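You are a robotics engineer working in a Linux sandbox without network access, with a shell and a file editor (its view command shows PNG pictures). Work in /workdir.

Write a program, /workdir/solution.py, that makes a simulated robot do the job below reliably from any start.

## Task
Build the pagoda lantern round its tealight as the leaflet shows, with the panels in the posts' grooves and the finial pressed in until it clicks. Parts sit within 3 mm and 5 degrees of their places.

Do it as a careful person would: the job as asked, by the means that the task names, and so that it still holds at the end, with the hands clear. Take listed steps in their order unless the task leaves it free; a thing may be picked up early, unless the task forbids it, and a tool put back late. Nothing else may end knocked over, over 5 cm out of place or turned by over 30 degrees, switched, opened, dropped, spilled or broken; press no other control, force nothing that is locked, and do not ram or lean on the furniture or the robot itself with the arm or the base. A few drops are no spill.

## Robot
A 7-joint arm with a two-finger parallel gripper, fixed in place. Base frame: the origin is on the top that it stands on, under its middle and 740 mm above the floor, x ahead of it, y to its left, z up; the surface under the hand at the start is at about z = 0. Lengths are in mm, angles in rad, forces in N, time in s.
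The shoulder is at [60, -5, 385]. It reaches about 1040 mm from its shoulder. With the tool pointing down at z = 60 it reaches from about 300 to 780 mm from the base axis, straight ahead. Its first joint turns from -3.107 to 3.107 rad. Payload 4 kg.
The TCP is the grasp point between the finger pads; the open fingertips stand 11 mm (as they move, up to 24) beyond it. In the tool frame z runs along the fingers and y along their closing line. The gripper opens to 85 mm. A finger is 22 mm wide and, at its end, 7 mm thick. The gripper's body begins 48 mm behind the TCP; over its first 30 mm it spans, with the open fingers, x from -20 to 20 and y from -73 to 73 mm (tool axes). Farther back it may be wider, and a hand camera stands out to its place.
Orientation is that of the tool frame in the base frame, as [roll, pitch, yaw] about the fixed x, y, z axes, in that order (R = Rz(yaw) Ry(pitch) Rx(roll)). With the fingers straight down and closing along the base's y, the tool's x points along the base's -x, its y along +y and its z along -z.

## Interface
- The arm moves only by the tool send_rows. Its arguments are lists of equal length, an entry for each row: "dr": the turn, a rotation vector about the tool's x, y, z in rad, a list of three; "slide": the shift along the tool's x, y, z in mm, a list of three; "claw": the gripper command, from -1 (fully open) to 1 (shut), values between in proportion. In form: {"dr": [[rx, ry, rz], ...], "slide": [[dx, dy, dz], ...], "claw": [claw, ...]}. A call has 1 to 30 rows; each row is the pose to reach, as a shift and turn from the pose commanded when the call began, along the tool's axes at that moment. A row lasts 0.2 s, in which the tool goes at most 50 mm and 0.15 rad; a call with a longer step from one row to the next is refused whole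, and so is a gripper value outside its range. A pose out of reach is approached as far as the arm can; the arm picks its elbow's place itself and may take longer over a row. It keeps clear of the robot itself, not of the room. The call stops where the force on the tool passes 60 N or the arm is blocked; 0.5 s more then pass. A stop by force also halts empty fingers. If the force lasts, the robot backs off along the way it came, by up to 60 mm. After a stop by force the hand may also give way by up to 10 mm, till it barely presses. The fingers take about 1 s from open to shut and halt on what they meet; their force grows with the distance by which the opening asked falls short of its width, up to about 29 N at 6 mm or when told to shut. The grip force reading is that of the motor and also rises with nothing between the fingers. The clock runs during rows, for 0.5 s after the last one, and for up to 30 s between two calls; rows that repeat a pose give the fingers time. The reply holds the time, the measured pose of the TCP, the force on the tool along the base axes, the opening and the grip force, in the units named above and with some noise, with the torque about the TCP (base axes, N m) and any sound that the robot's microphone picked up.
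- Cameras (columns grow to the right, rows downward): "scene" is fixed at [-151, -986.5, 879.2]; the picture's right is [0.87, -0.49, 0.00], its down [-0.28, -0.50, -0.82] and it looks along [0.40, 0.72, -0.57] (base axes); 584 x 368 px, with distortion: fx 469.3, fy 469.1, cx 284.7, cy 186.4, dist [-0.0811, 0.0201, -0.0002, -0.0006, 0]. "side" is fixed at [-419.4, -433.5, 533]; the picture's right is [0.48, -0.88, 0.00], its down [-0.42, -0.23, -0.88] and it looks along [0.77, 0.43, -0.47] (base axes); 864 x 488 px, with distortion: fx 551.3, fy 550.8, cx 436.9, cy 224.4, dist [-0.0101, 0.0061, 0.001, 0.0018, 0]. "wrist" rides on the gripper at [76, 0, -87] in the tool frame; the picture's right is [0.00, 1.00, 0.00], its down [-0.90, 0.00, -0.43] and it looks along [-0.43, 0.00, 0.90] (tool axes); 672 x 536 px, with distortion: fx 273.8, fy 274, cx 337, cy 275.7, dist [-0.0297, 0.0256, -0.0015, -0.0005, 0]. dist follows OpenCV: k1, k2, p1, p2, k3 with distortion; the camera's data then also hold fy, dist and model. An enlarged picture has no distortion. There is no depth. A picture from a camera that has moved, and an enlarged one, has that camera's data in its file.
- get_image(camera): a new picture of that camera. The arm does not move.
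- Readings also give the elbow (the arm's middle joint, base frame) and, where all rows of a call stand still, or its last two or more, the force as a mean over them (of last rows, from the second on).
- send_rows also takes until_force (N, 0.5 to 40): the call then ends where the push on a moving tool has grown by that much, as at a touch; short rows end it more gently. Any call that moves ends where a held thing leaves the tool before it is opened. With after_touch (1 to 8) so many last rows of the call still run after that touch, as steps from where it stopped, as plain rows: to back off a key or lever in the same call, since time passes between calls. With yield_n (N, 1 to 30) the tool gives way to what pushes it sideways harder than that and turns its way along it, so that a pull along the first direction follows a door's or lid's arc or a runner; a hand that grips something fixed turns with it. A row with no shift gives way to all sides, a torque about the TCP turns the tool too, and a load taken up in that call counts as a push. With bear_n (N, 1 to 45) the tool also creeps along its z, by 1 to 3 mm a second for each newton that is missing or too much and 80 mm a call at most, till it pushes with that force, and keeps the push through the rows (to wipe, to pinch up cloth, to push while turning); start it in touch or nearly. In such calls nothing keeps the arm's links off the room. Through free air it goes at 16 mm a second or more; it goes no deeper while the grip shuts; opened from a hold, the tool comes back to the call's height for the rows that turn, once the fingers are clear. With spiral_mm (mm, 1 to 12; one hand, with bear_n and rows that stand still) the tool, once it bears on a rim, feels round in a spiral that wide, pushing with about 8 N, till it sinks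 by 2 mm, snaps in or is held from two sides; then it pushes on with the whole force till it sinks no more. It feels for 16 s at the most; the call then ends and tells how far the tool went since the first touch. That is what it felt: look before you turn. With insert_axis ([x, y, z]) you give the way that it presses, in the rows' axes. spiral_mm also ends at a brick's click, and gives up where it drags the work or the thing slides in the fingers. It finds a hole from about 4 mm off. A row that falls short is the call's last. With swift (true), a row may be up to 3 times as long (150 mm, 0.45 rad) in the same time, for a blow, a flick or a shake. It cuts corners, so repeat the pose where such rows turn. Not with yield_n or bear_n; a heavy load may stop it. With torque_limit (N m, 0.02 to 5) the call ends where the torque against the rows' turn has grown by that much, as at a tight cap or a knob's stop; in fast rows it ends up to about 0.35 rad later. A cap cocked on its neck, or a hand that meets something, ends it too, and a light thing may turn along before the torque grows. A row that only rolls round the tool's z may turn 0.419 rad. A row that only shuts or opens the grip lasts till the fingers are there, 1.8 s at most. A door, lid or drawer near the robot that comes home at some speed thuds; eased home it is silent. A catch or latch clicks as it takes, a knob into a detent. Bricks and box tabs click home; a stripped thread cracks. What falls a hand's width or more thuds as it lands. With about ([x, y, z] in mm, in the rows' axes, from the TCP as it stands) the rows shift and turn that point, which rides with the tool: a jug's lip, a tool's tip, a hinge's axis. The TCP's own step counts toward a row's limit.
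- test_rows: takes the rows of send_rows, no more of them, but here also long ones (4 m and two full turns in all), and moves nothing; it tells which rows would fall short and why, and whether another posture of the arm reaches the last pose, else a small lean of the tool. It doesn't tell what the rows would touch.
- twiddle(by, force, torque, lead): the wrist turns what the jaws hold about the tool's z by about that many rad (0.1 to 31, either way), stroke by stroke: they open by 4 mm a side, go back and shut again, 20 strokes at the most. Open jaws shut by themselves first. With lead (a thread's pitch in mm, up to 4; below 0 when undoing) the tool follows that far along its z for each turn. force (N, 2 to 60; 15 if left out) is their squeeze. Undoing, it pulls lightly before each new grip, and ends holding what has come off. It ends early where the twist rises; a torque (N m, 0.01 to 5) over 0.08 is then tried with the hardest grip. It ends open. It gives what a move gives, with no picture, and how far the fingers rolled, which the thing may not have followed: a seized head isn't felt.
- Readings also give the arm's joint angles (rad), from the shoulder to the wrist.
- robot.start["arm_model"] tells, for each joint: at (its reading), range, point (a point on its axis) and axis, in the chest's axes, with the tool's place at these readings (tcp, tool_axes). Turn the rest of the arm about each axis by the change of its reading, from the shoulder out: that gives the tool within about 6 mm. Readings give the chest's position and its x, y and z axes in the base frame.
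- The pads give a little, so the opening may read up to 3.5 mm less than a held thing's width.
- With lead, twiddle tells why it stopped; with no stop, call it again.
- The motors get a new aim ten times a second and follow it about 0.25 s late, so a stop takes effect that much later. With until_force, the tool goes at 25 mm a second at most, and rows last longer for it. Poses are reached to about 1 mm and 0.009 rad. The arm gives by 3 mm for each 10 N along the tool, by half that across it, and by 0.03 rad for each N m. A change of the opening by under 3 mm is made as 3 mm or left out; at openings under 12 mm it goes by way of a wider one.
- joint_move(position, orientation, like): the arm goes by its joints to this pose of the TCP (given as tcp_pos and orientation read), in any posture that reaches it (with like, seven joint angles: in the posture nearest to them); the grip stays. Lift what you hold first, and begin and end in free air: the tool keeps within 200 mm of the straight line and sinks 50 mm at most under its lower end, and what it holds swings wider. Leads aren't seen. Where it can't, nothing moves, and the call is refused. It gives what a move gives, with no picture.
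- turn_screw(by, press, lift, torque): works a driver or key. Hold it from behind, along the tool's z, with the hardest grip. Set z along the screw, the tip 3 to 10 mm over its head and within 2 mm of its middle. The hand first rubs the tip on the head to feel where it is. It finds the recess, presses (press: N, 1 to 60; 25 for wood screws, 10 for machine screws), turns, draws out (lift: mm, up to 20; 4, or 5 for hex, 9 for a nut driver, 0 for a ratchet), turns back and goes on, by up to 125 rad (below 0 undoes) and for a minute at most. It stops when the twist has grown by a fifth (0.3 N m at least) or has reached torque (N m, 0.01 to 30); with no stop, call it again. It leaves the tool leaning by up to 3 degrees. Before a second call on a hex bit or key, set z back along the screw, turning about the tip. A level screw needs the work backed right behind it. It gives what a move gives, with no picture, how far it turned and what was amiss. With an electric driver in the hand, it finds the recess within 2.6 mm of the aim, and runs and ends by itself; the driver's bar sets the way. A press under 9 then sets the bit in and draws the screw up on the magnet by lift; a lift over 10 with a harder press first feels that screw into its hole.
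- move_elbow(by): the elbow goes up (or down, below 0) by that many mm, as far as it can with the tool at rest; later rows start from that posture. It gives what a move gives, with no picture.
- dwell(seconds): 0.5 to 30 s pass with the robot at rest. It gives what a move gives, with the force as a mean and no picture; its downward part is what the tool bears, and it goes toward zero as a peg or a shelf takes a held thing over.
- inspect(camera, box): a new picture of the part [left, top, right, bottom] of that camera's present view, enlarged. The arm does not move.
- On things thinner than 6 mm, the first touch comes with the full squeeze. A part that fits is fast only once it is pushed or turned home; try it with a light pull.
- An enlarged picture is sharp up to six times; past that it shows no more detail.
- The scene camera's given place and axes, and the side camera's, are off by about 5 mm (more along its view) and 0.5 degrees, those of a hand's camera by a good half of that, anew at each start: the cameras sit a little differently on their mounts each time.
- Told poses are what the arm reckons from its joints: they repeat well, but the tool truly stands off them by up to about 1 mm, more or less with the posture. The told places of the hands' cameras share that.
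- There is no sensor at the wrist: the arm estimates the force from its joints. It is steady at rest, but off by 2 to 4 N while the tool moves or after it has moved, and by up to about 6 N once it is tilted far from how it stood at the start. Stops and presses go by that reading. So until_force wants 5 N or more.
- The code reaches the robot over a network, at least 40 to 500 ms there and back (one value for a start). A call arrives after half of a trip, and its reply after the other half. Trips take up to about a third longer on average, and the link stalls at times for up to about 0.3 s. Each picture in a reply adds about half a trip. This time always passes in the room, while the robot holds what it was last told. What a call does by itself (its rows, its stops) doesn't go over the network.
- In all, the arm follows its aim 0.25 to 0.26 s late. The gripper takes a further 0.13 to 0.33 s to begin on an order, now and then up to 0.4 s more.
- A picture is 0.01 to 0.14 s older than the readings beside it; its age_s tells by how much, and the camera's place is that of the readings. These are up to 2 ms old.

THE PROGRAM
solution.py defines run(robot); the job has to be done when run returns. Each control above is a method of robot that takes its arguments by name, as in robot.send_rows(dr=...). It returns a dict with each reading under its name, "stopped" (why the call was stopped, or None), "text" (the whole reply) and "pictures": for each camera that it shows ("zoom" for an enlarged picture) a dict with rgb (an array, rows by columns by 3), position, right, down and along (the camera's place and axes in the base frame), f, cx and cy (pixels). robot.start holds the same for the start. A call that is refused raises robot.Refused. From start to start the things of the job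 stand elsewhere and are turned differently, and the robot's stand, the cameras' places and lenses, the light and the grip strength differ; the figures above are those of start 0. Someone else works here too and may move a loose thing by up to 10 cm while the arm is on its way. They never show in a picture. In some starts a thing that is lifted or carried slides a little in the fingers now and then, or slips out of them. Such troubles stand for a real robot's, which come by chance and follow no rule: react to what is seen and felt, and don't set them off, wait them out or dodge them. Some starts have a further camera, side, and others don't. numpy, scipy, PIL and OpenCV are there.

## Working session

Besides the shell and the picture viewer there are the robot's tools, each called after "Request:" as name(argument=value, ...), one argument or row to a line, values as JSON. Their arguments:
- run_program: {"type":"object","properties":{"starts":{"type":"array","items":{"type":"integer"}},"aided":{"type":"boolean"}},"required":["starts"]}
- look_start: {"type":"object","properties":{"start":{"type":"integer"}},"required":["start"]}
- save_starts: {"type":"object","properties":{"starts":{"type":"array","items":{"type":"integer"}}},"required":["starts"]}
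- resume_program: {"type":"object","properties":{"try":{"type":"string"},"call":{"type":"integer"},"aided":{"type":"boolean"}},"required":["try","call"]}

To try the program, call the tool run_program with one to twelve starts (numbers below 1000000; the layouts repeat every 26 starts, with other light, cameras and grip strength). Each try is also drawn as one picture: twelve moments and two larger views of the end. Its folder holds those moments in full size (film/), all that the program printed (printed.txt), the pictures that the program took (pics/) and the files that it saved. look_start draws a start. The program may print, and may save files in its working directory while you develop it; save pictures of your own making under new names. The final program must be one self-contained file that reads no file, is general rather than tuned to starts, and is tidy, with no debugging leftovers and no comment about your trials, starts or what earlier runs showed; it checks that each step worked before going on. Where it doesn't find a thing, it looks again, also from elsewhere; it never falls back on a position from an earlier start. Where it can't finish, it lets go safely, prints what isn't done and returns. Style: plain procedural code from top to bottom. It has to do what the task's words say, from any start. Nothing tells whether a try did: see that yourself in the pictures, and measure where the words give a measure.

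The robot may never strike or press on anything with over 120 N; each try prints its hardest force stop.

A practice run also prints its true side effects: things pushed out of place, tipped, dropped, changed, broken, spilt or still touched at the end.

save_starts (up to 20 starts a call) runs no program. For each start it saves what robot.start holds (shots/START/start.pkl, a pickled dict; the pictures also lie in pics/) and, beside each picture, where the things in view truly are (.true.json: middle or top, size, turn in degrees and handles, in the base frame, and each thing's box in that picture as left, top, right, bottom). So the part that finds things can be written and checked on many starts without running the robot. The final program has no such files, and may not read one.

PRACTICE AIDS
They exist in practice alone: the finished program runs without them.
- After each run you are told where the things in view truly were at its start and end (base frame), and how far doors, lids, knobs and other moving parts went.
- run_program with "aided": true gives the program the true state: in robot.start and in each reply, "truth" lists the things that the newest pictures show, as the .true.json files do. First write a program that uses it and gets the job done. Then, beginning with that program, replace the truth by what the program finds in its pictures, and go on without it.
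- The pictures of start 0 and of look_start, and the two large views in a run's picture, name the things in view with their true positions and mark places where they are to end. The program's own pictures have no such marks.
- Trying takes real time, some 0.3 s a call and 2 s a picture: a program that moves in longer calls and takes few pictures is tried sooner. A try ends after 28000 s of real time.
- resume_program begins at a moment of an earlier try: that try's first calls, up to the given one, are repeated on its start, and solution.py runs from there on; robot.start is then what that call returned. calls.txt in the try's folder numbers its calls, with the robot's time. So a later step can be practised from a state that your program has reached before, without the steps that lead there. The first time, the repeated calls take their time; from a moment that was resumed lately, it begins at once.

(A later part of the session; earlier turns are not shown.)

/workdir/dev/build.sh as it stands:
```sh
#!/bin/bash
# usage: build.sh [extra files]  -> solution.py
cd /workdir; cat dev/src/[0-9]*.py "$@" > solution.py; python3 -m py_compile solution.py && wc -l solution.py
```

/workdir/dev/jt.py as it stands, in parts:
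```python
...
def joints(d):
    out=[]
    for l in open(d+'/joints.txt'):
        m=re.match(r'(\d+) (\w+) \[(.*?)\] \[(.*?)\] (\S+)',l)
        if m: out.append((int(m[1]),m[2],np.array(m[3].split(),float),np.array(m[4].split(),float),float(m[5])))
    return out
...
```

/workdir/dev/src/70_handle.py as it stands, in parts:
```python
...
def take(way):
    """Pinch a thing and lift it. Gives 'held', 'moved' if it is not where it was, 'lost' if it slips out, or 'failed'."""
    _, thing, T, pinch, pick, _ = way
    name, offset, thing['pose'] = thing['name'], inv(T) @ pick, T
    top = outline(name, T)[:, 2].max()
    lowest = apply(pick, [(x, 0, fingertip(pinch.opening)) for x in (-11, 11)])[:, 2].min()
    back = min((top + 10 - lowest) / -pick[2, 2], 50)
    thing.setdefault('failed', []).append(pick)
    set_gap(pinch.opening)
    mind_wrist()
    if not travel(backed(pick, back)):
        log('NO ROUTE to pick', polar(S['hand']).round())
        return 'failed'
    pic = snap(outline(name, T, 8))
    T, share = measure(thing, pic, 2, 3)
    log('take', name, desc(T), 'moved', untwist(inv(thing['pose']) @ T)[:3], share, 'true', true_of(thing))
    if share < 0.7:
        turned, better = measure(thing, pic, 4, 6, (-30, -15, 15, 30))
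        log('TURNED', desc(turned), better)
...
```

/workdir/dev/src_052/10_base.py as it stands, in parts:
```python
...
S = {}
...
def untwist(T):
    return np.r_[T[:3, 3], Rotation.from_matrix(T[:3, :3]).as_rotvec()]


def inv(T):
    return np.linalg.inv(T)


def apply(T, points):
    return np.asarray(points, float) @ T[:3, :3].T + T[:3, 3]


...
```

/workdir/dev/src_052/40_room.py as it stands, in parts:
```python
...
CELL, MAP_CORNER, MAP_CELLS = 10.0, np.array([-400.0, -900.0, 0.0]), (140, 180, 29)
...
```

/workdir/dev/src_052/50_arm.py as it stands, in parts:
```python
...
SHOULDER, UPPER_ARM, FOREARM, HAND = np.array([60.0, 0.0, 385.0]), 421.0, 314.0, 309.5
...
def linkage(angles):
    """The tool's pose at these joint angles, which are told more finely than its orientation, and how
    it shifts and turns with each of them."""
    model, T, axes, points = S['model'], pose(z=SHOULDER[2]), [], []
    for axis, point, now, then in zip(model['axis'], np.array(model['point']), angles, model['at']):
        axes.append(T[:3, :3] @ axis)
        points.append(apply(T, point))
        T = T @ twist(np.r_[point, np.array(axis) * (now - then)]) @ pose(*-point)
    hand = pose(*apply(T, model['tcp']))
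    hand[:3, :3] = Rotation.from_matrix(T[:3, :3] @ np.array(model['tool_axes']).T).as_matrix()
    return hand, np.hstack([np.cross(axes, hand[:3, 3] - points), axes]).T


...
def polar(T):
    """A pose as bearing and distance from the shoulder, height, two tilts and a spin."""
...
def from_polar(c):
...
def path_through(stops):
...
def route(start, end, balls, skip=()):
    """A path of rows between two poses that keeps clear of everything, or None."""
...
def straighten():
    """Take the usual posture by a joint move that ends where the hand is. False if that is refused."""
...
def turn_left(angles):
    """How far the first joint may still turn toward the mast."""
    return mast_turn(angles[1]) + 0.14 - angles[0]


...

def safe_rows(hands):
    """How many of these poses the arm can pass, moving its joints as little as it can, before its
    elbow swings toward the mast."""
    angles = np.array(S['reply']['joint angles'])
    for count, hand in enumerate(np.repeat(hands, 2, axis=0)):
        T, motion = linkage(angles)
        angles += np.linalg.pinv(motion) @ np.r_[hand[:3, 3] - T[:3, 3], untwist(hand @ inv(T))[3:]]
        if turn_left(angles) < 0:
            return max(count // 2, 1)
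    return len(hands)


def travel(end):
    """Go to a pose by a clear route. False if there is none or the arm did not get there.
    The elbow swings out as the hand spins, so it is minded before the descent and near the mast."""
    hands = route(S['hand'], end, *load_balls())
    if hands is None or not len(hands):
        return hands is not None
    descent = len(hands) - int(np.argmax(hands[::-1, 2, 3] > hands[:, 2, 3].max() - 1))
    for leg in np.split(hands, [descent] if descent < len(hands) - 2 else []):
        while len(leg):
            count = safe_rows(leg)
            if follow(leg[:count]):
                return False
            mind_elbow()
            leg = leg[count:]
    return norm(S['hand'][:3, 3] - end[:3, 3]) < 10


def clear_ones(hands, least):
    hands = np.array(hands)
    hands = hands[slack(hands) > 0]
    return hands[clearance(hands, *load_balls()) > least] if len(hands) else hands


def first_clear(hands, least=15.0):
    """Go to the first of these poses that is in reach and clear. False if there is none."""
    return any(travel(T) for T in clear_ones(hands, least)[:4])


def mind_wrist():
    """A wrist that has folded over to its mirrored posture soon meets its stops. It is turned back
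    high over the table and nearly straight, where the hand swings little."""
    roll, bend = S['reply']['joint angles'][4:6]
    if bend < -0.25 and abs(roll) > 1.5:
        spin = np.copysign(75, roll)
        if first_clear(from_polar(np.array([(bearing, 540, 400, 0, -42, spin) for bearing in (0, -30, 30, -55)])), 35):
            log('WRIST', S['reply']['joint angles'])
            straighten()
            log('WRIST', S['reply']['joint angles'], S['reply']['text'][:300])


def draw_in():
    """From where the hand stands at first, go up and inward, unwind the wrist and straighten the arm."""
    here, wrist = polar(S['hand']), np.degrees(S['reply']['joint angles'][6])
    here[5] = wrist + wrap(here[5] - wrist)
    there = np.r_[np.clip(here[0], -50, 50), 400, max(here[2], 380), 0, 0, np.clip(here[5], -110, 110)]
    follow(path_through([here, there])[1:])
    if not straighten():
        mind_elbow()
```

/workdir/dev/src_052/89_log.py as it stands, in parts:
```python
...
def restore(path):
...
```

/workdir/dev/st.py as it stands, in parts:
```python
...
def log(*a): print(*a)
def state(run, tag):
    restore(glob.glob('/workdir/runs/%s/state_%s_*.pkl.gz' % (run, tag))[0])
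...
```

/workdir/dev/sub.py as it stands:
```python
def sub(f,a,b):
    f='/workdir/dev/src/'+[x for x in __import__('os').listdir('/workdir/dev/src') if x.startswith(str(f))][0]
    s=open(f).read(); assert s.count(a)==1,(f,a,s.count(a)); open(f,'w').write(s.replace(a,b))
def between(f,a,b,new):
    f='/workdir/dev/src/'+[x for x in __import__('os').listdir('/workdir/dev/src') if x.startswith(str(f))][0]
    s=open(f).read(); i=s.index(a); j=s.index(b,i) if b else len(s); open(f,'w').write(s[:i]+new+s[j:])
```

```bash
cd /workdir; head -34 runs/054_start154/joints.txt | cut -c1-120; grep -nE "^12[0-9] |^13[0-2] " runs/054_start154/joints.txt | cut -c1-120; sed -n 124,131p runs/054_start154/calls.txt | cut -c1-200; cat dev/src/40_room.py
```

```text
1 send_rows [460.   5. 380.] [-0.68  0.4  -0.98  1.64  0.35  1.29  1.58] 85.1 0.1
2 joint_move [460.   5. 380.] [-0.02  0.24 -0.03  1.66  0.01  1.23  1.92] 85.1 0.1
4 send_rows [280. 262. 380.] [ 0.4   0.42 -0.5   1.55  0.    1.56  2.59] 85.1 0.1
5 move_elbow [280. 262. 380.] [ 0.56  0.39 -0.26  1.55 -0.07  1.56  2.68] 85.1 0.2
7 send_rows [ 278. -261.  379.] [-0.67  0.38  0.49  1.58 -0.26  1.6   2.94] 85.1 0.0
9 send_rows [ 295. -392.  379.] [-0.17  0.27  1.1   1.82 -0.4   0.92  0.66] 85.1 0.0
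10 send_rows [ 295. -406.  380.] [-0.12  0.27  1.18  1.87 -0.44  0.82  0.43] 85.1 0.1
11 move_elbow [ 295. -406.  380.] [-0.22  0.23  1.02  1.87 -0.35  0.8   0.34] 85.1 0.0
12 move_elbow [ 295. -407.  380.] [-0.56  0.17  0.58  1.86 -0.18  0.76  0.17] 85.1 0.1
14 send_rows [530.   0. 379.] [ 0.08  0.16  0.1   1.85 -0.03  0.74  0.03] 85.1 0.0
16 send_rows [181. 454. 379.] [ 0.89  0.2  -0.5   1.83  0.16  0.76 -0.15] 85.1 0.0
18 send_rows [445. 459. 380.] [ 0.69  0.48 -0.29  1.42  0.2   0.89 -0.14] 85.1 0.2
20 send_rows [624. 206. 380.] [ 0.26  0.46 -0.14  1.42  0.09  0.88 -0.06] 85.1 0.1
22 send_rows [ 623. -205.  380.] [-0.3   0.45  0.08  1.43 -0.06  0.88  0.05] 85.1 0.2
24 send_rows [ 446. -459.  380.] [-0.72  0.45  0.25  1.44 -0.16  0.88  0.12] 85.1 0.2
26 send_rows [ 462. -434.  378.] [-0.67  0.44  0.23  1.47 -0.15  0.87  0.12] 85.1 0.0
27 send_rows [486.  55. 350.] [-0.    0.09 -0.14  2.06  0.03  0.55 -0.02] 85.1 0.0
30 send_rows [399.  44. 349.] [ 0.01  0.15 -0.13  1.89  0.02  1.1  -0.02] 85.1 0.1
31 send_rows [461.  19. 183.] [-1.01  0.81 -0.93  2.41 -0.39 -0.22  1.42] 85.1 0.0
32 move_elbow [462.  19. 184.] [-0.37  0.56 -0.02  2.43  1.19 -0.56 -0.23] 85.1 0.1
34 send_rows [509. -20. 296.] [ 0.24  0.45  0.42  1.68  2.93 -1.05 -1.38] 85.1 0.1
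35 send_rows [509. -20. 242.] [-0.32  0.68  0.18  1.69  2.39 -1.22 -0.71] 85.1 0.0
37 send_rows [473. 133. 296.] [ 1.43  0.75  1.18  1.8   3.02 -0.94 -1.42] 85.1 0.0
38 move_elbow [473. 133. 296.] [ 1.42  0.74  1.16  1.8   3.05 -0.94 -1.45] 85.1 0.0
39 move_elbow [473. 133. 296.] [ 1.42  0.74  1.16  1.8   3.05 -0.94 -1.45] 85.1 0.1
40 send_rows [474. 132. 112.] [ 1.34  1.15  1.04  1.9   2.57 -0.62 -1.26] 85.1 0.0
41 move_elbow [474. 132. 112.] [ 1.22  1.02  0.8   1.9   2.98 -0.54 -1.64] 85.1 0.1
42 move_elbow [474. 132. 112.] [ 1.21  1.01  0.78  1.9   3.03 -0.54 -1.67] 85.1 0.0
44 send_rows [581. 108. 341.] [ 0.83  0.92  1.45  1.3   2.23 -1.64 -2.04] 85.1 0.0
45 move_elbow [581. 108. 341.] [ 0.49  0.6   0.52  1.29  2.84 -1.32 -2.47] 85.1 0.0
46 move_elbow [581. 108. 341.] [ 0.39  0.58  0.33  1.29  2.95 -1.3  -2.55] 85.1 0.1
47 send_rows [581. 109. 173.] [ 0.58  1.01  0.7   1.21  2.69 -1.33 -2.42] 85.1 0.1
48 move_elbow [581. 109. 173.] [ 0.4   0.94  0.3   1.2   3.01 -1.27 -2.63] 85.1 0.2
50 send_rows [528.  14. 341.] [ 0.71  1.26  2.07  1.55  1.92 -2.05 -3.06] 85.1 0.0
90:121 send_rows [ 524. -178.  276.] [-0.49  0.57 -0.19  1.53  0.1   1.05 -0.07] 85.1 0.0
91:122 send_rows [453. 502. 253.] [ 0.42  0.91 -0.71  1.21  0.3   0.97  0.44] 85.1 0.0
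92:123 send_rows [-168.  709.  235.] [ 1.36  1.22 -1.    0.87  0.44  1.    0.94] 85.1 0.1
93:126 send_rows [442. 394. 340.] [ 0.    0.89 -1.12  1.3   0.3   1.2   1.23] 85.1 0.0
94:127 send_rows [ 350. -139.  341.] [-1.64  0.74 -1.33  1.79  0.18  1.28  1.69] 85.1 0.1
95:128 send_rows [ 331. -148.  342.] [-1.72  0.73 -1.35  1.82  0.18  1.28  1.72] 85.1 0.1
96:129 send_rows [ 356. -162.  341.] [-1.46  0.39 -1.25  1.9   0.4   1.15  1.45] 85.1 0.1
97:130 move_elbow [ 357. -162.  341.] [-1.3   0.27 -0.97  1.9   0.24  1.1   1.63] 85.1 0.0
98:131 move_elbow [ 356. -161.  342.] [-1.09  0.2  -0.7   1.9   0.14  1.08  1.74] 85.1 0.0
99:132 send_rows [ 348. -111.  271.] [-0.58  0.21 -0.24  2.13  0.07  0.81 -0.84] 85.1 0.0
124 255.1 s get_image
125 255.4 s inspect
126 263.8 s send_rows
127 270.4 s send_rows
128 271.7 s send_rows
129 274.0 s send_rows
130 275.5 s move_elbow
131 276.9 s move_elbow


# ---------------------------------------------------------------- the room

CELL, MAP_CORNER, MAP_CELLS = 10.0, np.array([-400.0, -900.0, 0.0]), (140, 180, 29)
MARGIN, SLIM_MARGIN = 14.0, 5.0  # from what the map holds; a fallen part may leave no more than the slim one


def grid_points(step, z=0.0):
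    """A grid over the mapped part of the room, indexed by x, then y."""
    xs, ys = (MAP_CORNER[i] + np.arange(0, MAP_CELLS[i] * CELL, step) for i in (0, 1))
    return np.stack(np.meshgrid(xs, ys, [z], indexing='ij'), axis=-1)[:, :, 0]


def wood_colour(pic):
    """The colour of the table in front of the robot, as this camera shows it."""
    ground = grid_points(CELL).reshape(-1, 3)
    ground = ground[(ground[:, 0] > 180) & (norm(ground) < 520)]
    ground = ground[in_sight(pic, ground)]
    r, g, b = np.log(lookup(cv2.GaussianBlur(pic['rgb'], (0, 0), 1.5), project(pic, ground)) + 6).T
    warm = r - b > np.percentile(r - b, 80) - 0.25
    return float(np.median((r - g)[warm])), float(np.median((g - b)[warm]))


def bare(pic):
    """Pixels that show wood: the table, a rack or the floor."""
    if 'bare' not in pic:
        glare = step_up(cv2.blur(np.float32(pic['rgb'][..., 0]), (5, 5)), 90, 150)
        wood = (cv2.GaussianBlur(tones(pic)[0], (0, 0), 1.0) > -0.12 - 0.14 * glare).astype(np.uint8)
        wood = cv2.morphologyEx(wood, cv2.MORPH_OPEN, np.ones((3, 3), np.uint8))
        count, labels, stats, _ = cv2.connectedComponentsWithStats(wood, connectivity=4)
        pic['bare'] = ((stats[:, cv2.CC_STAT_AREA] > 3500) & (np.arange(count) > 0))[labels]
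    return pic['bare']


def map_walls(pics):
    """The distance of each map cell from the edge of the region in which wood was seen."""
    ground = grid_points(CELL)
    for pic in pics:
        uv = project(pic, ground)
        S['table'] |= within(pic, uv, 2) & lookup(bare(pic), uv)
    seen = ndimage.binary_opening(S['table'], np.ones((4, 4))) | (norm(ground) < 120)
    room = np.zeros(seen.shape, np.uint8)
    cv2.fillConvexPoly(room, cv2.convexHull(cv2.findNonZero(seen.astype(np.uint8))), 1)
    S['walls'] = ndimage.distance_transform_edt(room) * CELL - CELL


def hull(name):
    return np.array(MODELS[name].get('hull', MODELS[name]['solids']))


def box_edges(boxes, step):
    """Points along the edges of boxes, about a step apart."""
    points = []
    for box in boxes:
        axes = [np.linspace(-half, half, 2 + int(2 * half / step)) for half in box[3:]]
        grid = np.stack(np.meshgrid(*axes), axis=-1).reshape(-1, 3)
        points.append(box[:3] + grid[(np.abs(grid) > box[3:] - 0.01).sum(axis=1) >= 2])
    return np.vstack(points)


def carve(pics):
    """Free the map's cells through which a picture shows wood or a known part, and all over bare table."""
    for pic in pics:
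        origin, shown = eye(pic)[:3, 3], unmasked(pic)
        reach = np.where(bare(pic), 1e6, 0).astype(np.float32) * shown
        for thing in S['things'] if pic['hand'] is not None else ():
            ray = origin - thing['pose'][:3, 3]
            for box in apply(thing['pose'], corners(hull(thing['name']) + (0, 0, 0, 5, 5, 3))) if ray[2] > 0.75 * norm(ray) else ():
                reach = np.maximum(reach, fill_box(np.zeros_like(reach), pic, box, norm(box - origin).max() + 15) * shown)
        reach = cv2.erode(reach, np.ones((3, 3)))
        for cells in np.array_split(np.argwhere(S['filled']), 6):
            points = MAP_CORNER + cells * CELL
            uv = project(pic, points)
            free = within(pic, uv, 2) & (norm(points - origin) < lookup(reach, uv))
            S['filled'][tuple(cells[free].T)] = False
    S['filled'] &= S['filled'][..., :1].copy()
    solid = ndimage.binary_opening(S['filled'], np.ones((2, 2, 2)))
    solid = np.pad(np.logical_or.accumulate(solid[..., ::-1], axis=2)[..., ::-1], ((0, 0), (0, 0), (0, 10)))
    S['distance'] = (ndimage.distance_transform_edt(~solid) * CELL).astype(np.float32)


def box_distance(points, T, boxes):
    beyond = np.abs(apply(inv(T), points)[..., None, :] - boxes[:, :3]) - boxes[:, 3:]
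    return (norm(np.maximum(beyond, 0)) + np.minimum(beyond.max(axis=-1), 0)).min(axis=-1)


def stand_distance(points):
    beside = norm(points[..., None, :2] - COLUMNS[:, :2]) - COLUMNS[:, 2]
    columns = np.maximum(beside, points[..., None, 2] - COLUMNS[:, 3]).min(axis=-1)
    return np.minimum(columns, box_distance(points, np.eye(4), np.array([PLATE, MAST_HEAD])))


def room_at(points, radii, skip=()):
    """How much room balls at these points have, less a margin for how well each obstacle is known."""
    cells = np.moveaxis((points - MAP_CORNER) / CELL, -1, 0)
    room = np.minimum(ndimage.map_coordinates(S['distance'], cells, order=1, mode='nearest') - S['margin'],
                      ndimage.map_coordinates(S['walls'], cells[:2], order=1, mode='nearest') - 10)
    room = np.minimum(room, points[..., 2] + 4)
    near = norm(points[..., :2] - (20, 50)) < 290 + radii
    room[near] = np.minimum(room[near], stand_distance(points[near]) - 4)
    solids = [(thing['pose'], hull(thing['name'])) for thing in S['things'] if not any(thing is s for s in skip)]
    for T, boxes in solids + S['racks']:
        near = norm(points - T[:3, 3]) < 160 + radii
        room[near] = np.minimum(room[near], box_distance(points[near], T, boxes))
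    return np.minimum(room - radii, 40)
```

View /workdir/runs/054_start154/film.png

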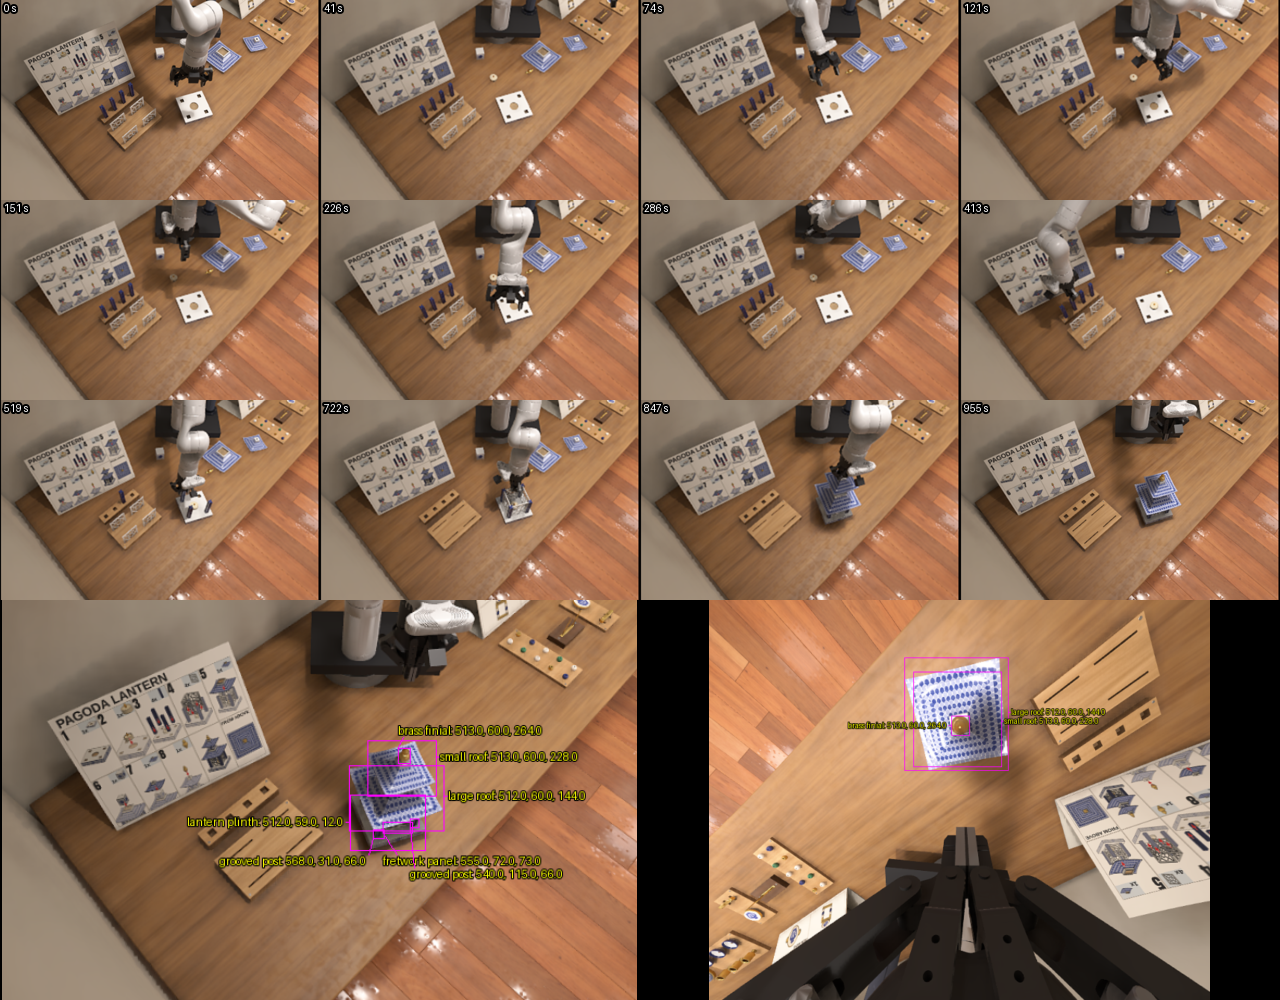

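```bash
cd /workdir; cat dev/st.py; cat > dev/t39.py <<'P'
import sys,re,glob
exec(open('/workdir/dev/st.py').read())
import os
rows=[]
for d in sorted(sum((glob.glob('/workdir/runs/%s_start*'%r) for r in sys.argv[1:]),[])):
    fs=glob.glob(d+'/state_1_*.gz')
    if not fs: continue
    restore(fs[0])
    Q=[]
    for l in open(d+'/joints.txt'):
        m=re.match(r'(\d+) (\w+) \[(.*?)\] \[(.*?)\]',l); Q.append([int(m[1])]+[float(v) for v in m[4].split()])
    Q=np.array(Q); q=Q[:,1:]
    el=SHOULDER+421*np.c_[np.sin(q[:,1])*np.cos(q[:,0]),np.sin(q[:,1])*np.sin(q[:,0]),np.cos(q[:,1])]
    w=ndimage.map_coordinates(S['walls'],((el-MAP_CORNER)/CELL).T[:2],order=1,mode='nearest')
    k=w.argmin()
    mir=(q[:,5]<-0.25)&(np.abs(q[:,4])>1.5)
    print(os.path.basename(d),'wall %3.0f @%d'%(w[k],Q[k,0]),q[k,:3],'z %3.0f'%el[:,2].min(),'swing %.2f %.2f'%(q[:,2].min(),q[:,2].max()),'n>.9',(np.abs(q[:,2])>0.9).sum(),'mirr',mir.sum(), Q[mir,0][:1])
P
python3 dev/t39.py 050 051 054 | head -40
```

```text
exec(open('/workdir/dev/off.py').read())
def log(*a): print(*a)
def state(run, tag):
    restore(glob.glob('/workdir/runs/%s/state_%s_*.pkl.gz' % (run, tag))[0])
def zoom(run, n, gap=85.):
    f = glob.glob('/workdir/runs/%s/pics/%03d_*.png' % (run, n))[0][:-4]
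    return load(f, gap)
050_start116 wall 319 @119 [0.02 1.03 0.23] z 565 swing -1.49 0.76 n>.9 2 mirr 0 []
050_start117 wall 377 @336 [-1.18  1.   -0.18] z 572 swing -1.05 1.40 n>.9 6 mirr 0 []
050_start118 wall 334 @118 [-0.17  1.03  0.22] z 502 swing -1.20 1.04 n>.9 6 mirr 0 []
050_start119 wall 331 @206 [ 0.01  1.02 -1.74] z 440 swing -1.78 1.32 n>.9 22 mirr 0 []
050_start120 wall 277 @327 [-1.01  1.27  0.3 ] z 498 swing -0.81 1.49 n>.9 3 mirr 0 []
050_start121 wall 317 @369 [0.28 1.17 0.12] z 549 swing -1.19 1.36 n>.9 6 mirr 0 []
050_start122 wall 366 @199 [1.29 0.71 0.06] z 530 swing -1.21 0.96 n>.9 5 mirr 0 []
050_start123 wall 253 @155 [-0.29  1.21 -0.22] z 440 swing -1.54 1.15 n>.9 7 mirr 0 []
050_start124 wall 311 @376 [ 0.04  1.12 -0.76] z 498 swing -1.66 1.05 n>.9 9 mirr 0 []
050_start125 wall 328 @352 [-0.78  1.07  0.37] z 448 swing -0.89 1.13 n>.9 4 mirr 0 []
050_start126 wall 343 @36 [-0.75  1.   -0.82] z 545 swing -1.49 1.27 n>.9 3 mirr 0 []
050_start127 wall 497 @70 [ 1.23  0.2  -0.08] z 522 swing -1.32 0.75 n>.9 9 mirr 0 []
051_start128 wall 173 @105 [-1.31  0.79 -1.1 ] z 526 swing -1.61 1.21 n>.9 8 mirr 0 []
051_start129 wall 315 @354 [-0.43  1.37  0.03] z 469 swing -1.19 1.35 n>.9 5 mirr 0 []
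051_start132 wall 291 @342 [-0.64  1.1  -0.15] z 538 swing -1.12 1.23 n>.9 6 mirr 0 []
051_start133 wall 337 @318 [-0.76  1.06  0.56] z 553 swing -0.89 0.92 n>.9 3 mirr 0 []
051_start136 wall 311 @369 [-0.74  1.26  0.3 ] z 514 swing -1.16 1.05 n>.9 12 mirr 0 []
051_start137 wall 290 @325 [-0.12  1.38  0.49] z 465 swing -0.78 1.23 n>.9 3 mirr 0 []
051_start141 wall 178 @445 [-0.09  1.39  0.1 ] z 461 swing -1.99 1.38 n>.9 13 mirr 0 []
051_start143 wall 321 @35 [-0.83  1.24 -1.23] z 522 swing -1.23 1.35 n>.9 4 mirr 0 []
051_start144 wall 323 @484 [ 0.36  1.28 -0.22] z 506 swing -1.44 1.30 n>.9 17 mirr 0 []
051_start145 wall 345 @136 [ 0.38  1.08 -0.29] z 541 swing -1.03 1.07 n>.9 5 mirr 0 []
051_start148 wall 360 @103 [-0.2   0.97  0.23] z 526 swing -1.13 0.57 n>.9 3 mirr 0 []
051_start150 wall 311 @377 [ 0.04  1.12 -0.75] z 494 swing -1.09 1.33 n>.9 9 mirr 0 []
054_start151 wall 334 @349 [-0.88  1.05  0.22] z 444 swing -0.98 1.06 n>.9 5 mirr 0 []
054_start152 wall 355 @318 [-0.33  1.18  0.29] z 545 swing -1.28 0.86 n>.9 2 mirr 0 []
054_start153 wall 243 @126 [-1.03  0.53  0.4 ] z 526 swing -1.21 0.88 n>.9 7 mirr 0 []
054_start154 wall  68 @128 [-1.72  0.73 -1.35] z 221 swing -1.53 2.64 n>.9 57 mirr 51 [34.]
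054_start155 wall 312 @335 [-0.41  1.37  0.05] z 469 swing -1.04 1.06 n>.9 2 mirr 0 []
054_start156 wall 385 @301 [-0.62  0.93 -0.09] z 494 swing -0.96 1.73 n>.9 8 mirr 0 []
054_start157 wall 286 @397 [0.13 1.01 0.36] z 568 swing -0.93 1.15 n>.9 5 mirr 0 []
054_start158 wall 297 @345 [-0.64  1.11 -0.18] z 534 swing -0.92 1.26 n>.9 4 mirr 0 []
054_start162 wall 309 @348 [-0.78  1.27  0.39] z 510 swing -1.11 1.06 n>.9 4 mirr 0 []
054_start167 wall 219 @440 [ 0.28  1.1  -1.22] z 538 swing -1.38 1.06 n>.9 7 mirr 0 []
054_start170 wall 325 @388 [-0.04  1.05 -1.87] z 440 swing -1.93 1.35 n>.9 12 mirr 0 []
054_start174 wall 378 @33 [1.09 0.78 0.36] z 526 swing -1.35 0.92 n>.9 7 mirr 0 []
```

```bash
cd /workdir; python3 - <<'P'
exec(open('dev/sub.py').read())
sub('40','''def room_at(points, radii, skip=()):
    """How much room balls at these points have, less a margin for how well each obstacle is known."""
    cells = np.moveaxis((points - MAP_CORNER) / CELL, -1, 0)
    room = np.minimum(ndimage.map_coordinates(S['distance'], cells, order=1, mode='nearest') - S['margin'],
                      ndimage.map_coordinates(S['walls'], cells[:2], order=1, mode='nearest') - 10)
''','''def mapped(distances, points):
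    """What a map of the table or of the space over it holds at these points."""
    cells = np.moveaxis((points - MAP_CORNER) / CELL, -1, 0)
    return ndimage.map_coordinates(distances, cells[:distances.ndim], order=1, mode='nearest')


def room_at(points, radii, skip=()):
    """How much room balls at these points have, less a margin for how well each obstacle is known."""
    room = np.minimum(mapped(S['distance'], points) - S['margin'], mapped(S['walls'], points) - 10)
''')
sub('50','''def safe_rows(hands):
    """How many of these poses the arm can pass, moving its joints as little as it can, before its
    elbow swings toward the mast."""
''','''def astray(angles):
    """Whether the elbow has turned too far toward the mast, or swung out toward a wall or the table."""
    elbow = SHOULDER + Rotation.from_euler('ZY', [angles[:2]]).apply(UPPER_ARM * Z)
    return turn_left(angles) < 0 or (abs(angles[2]) > 0.6 and (mapped(S['walls'], elbow)[0] < 200 or elbow[0, 2] < 430))


def safe_rows(hands):
    """How many of these poses the arm can pass, moving its joints as little as it can, before its elbow strays."""
''')
sub('50',"        if turn_left(angles) < 0:\n            return max","        if astray(angles):\n            return max")
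sub('50','''def travel(end):
    """Go to a pose by a clear route. False if there is none or the arm did not get there.
    The elbow swings out as the hand spins, so it is minded before the descent and near the mast."""''','''def take_route(end):
    """Go to a pose by a clear route. False if there is none or the arm did not get there.
    The elbow swings out as the hand spins, so it is minded before the descent and where it would stray."""''')
between('50','def first_clear','def draw_in','''def mind_wrist():
    """A wrist that has folded over to its mirrored posture soon meets its stops. It is turned back
    high over the table and nearly straight, where the hand swings little."""
    roll, bend = S['reply']['joint angles'][4:6]
    if bend < -0.25 and abs(roll) > 1.5:
        hands = from_polar(np.array([(bearing, 540, 400, 0, -42, np.copysign(75, roll)) for bearing in (0, -30, 30, -55)]))
        if any(take_route(T) for T in clear_ones(hands, 35)):
            log('WRIST', S['reply']['joint angles'])
            straighten()
            log('WRIST', S['reply']['joint angles'], S['reply']['text'][:300])


def travel(end):
    """Go to a pose; an empty hand first has its wrist set right. False if the arm did not get there."""
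    if S['held'] is None:
        mind_wrist()
    return take_route(end)


def first_clear(hands, least=15.0):
    """Go to the first of these poses that is in reach and clear. False if there is none."""
    return any(travel(T) for T in clear_ones(hands, least)[:4])


''')
sub('70',"    mind_wrist()\n","")
P
dev/build.sh; cat dev/off.py | head -30; cat > dev/t40.py <<'P'
import re,glob,pickle
exec(open('/workdir/dev/st.py').read())
state('054_start154','1')
J={}
for l in open('/workdir/runs/054_start154/joints.txt'):
    m=re.match(r'(\d+) (\w+) \[(.*?)\] \[(.*?)\]',l); J[int(m[1])]=np.array([float(v) for v in m[4].split()])
np.set_printoptions(precision=2,suppress=True)
a,b=(polar(linkage(J[k])[0]) for k in (126,127))
hands=path_through([a,b])[1:]
ang=J[126].copy()
for c,h in enumerate(np.repeat(hands,2,axis=0)):
    T,motion=linkage(ang); ang+=np.linalg.pinv(motion)@np.r_[h[:3,3]-T[:3,3],untwist(h@inv(T))[3:]]
    if c%8==7: print(c//2,ang,astray(ang))
print(ang,J[127]); S['reply']['joint angles']=J[126]; print(len(hands),safe_rows(hands))
P
python3 dev/t40.py
```

```text
2173 solution.py
# offline helpers
import json, pickle, glob, os, sys, time
for f in sorted(glob.glob('/workdir/dev/src/[0-8]*.py')): exec(compile(open(f).read(), f, 'exec'))
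np.set_printoptions(suppress=True, linewidth=170, precision=2)
def raw_of(f):
    c = json.load(open(f + '.json')); c['rgb'] = cv2.imread(f + '.png')[:, :, ::-1]; return c
def setup(start):
    s = pickle.load(open(f'/workdir/shots/{start}/start.pkl', 'rb'))
    T = pose(*s['tcp_pos'], *np.degrees(s['orientation'])[::-1])
    S['told mount'] = inv(T) @ camera_pose(s['pictures']['wrist']); S['mount'] = S['told mount'].copy(); S['gap'] = 85.; S['wood'] = (0.39, 0.48)
    return s
def load(f, gap=85., hand=True):
    S['gap'] = gap; S['hand'] = camera_pose(raw_of(f)) @ inv(S['told mount'])
    return picture(raw_of(f), hand)
def draw(pic, items, others=(), k=1):
    im = cv2.resize(pic['rgb'].astype(np.uint8), None, fx=k, fy=k, interpolation=cv2.INTER_CUBIC)
    for name, T in items:
        p, uv, n, col = contour(pic, MODELS[name], T, others)
        if not len(p): continue
        off, st = edge_offsets(pic, uv, n, 2)
        for u, o, s in zip(uv, off, st):
            cv2.circle(im, tuple(((u + 0.5) * k * 8 - 4).astype(int)), 9, (0, 255, 0) if abs(o) < 1 and s > 5 else (255, 0, 0), -1, cv2.LINE_AA, 3)
    return im
def sheet(ims, cols, out='/workdir/out/a.png', w=None):
    if w: ims = [cv2.resize(i, (w, int(i.shape[0] * w / i.shape[1])), interpolation=cv2.INTER_AREA) for i in ims]
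    h, w = max(i.shape[0] for i in ims), max(i.shape[1] for i in ims)
    W = np.zeros((h * ((len(ims) + cols - 1) // cols), w * cols, 3), np.uint8)
    for i, im in enumerate(ims): W[i // cols * h:i // cols * h + im.shape[0], i % cols * w:i % cols * w + im.shape[1]] = im
    cv2.imwrite(out, W[:, :, ::-1])
def log(*a): print(*a)
3 [-0.28  0.85 -1.15  1.39  0.27  1.21  1.31] False
7 [-0.56  0.82 -1.17  1.48  0.25  1.22  1.39] False
11 [-0.84  0.79 -1.2   1.57  0.22  1.23  1.47] False
15 [-1.13  0.76 -1.24  1.65  0.2   1.25  1.56] True
19 [-1.42  0.74 -1.27  1.73  0.17  1.26  1.65] True
[-1.63  0.72 -1.31  1.79  0.16  1.28  1.71] [-1.64  0.74 -1.33  1.79  0.18  1.28  1.69]
23 15
```

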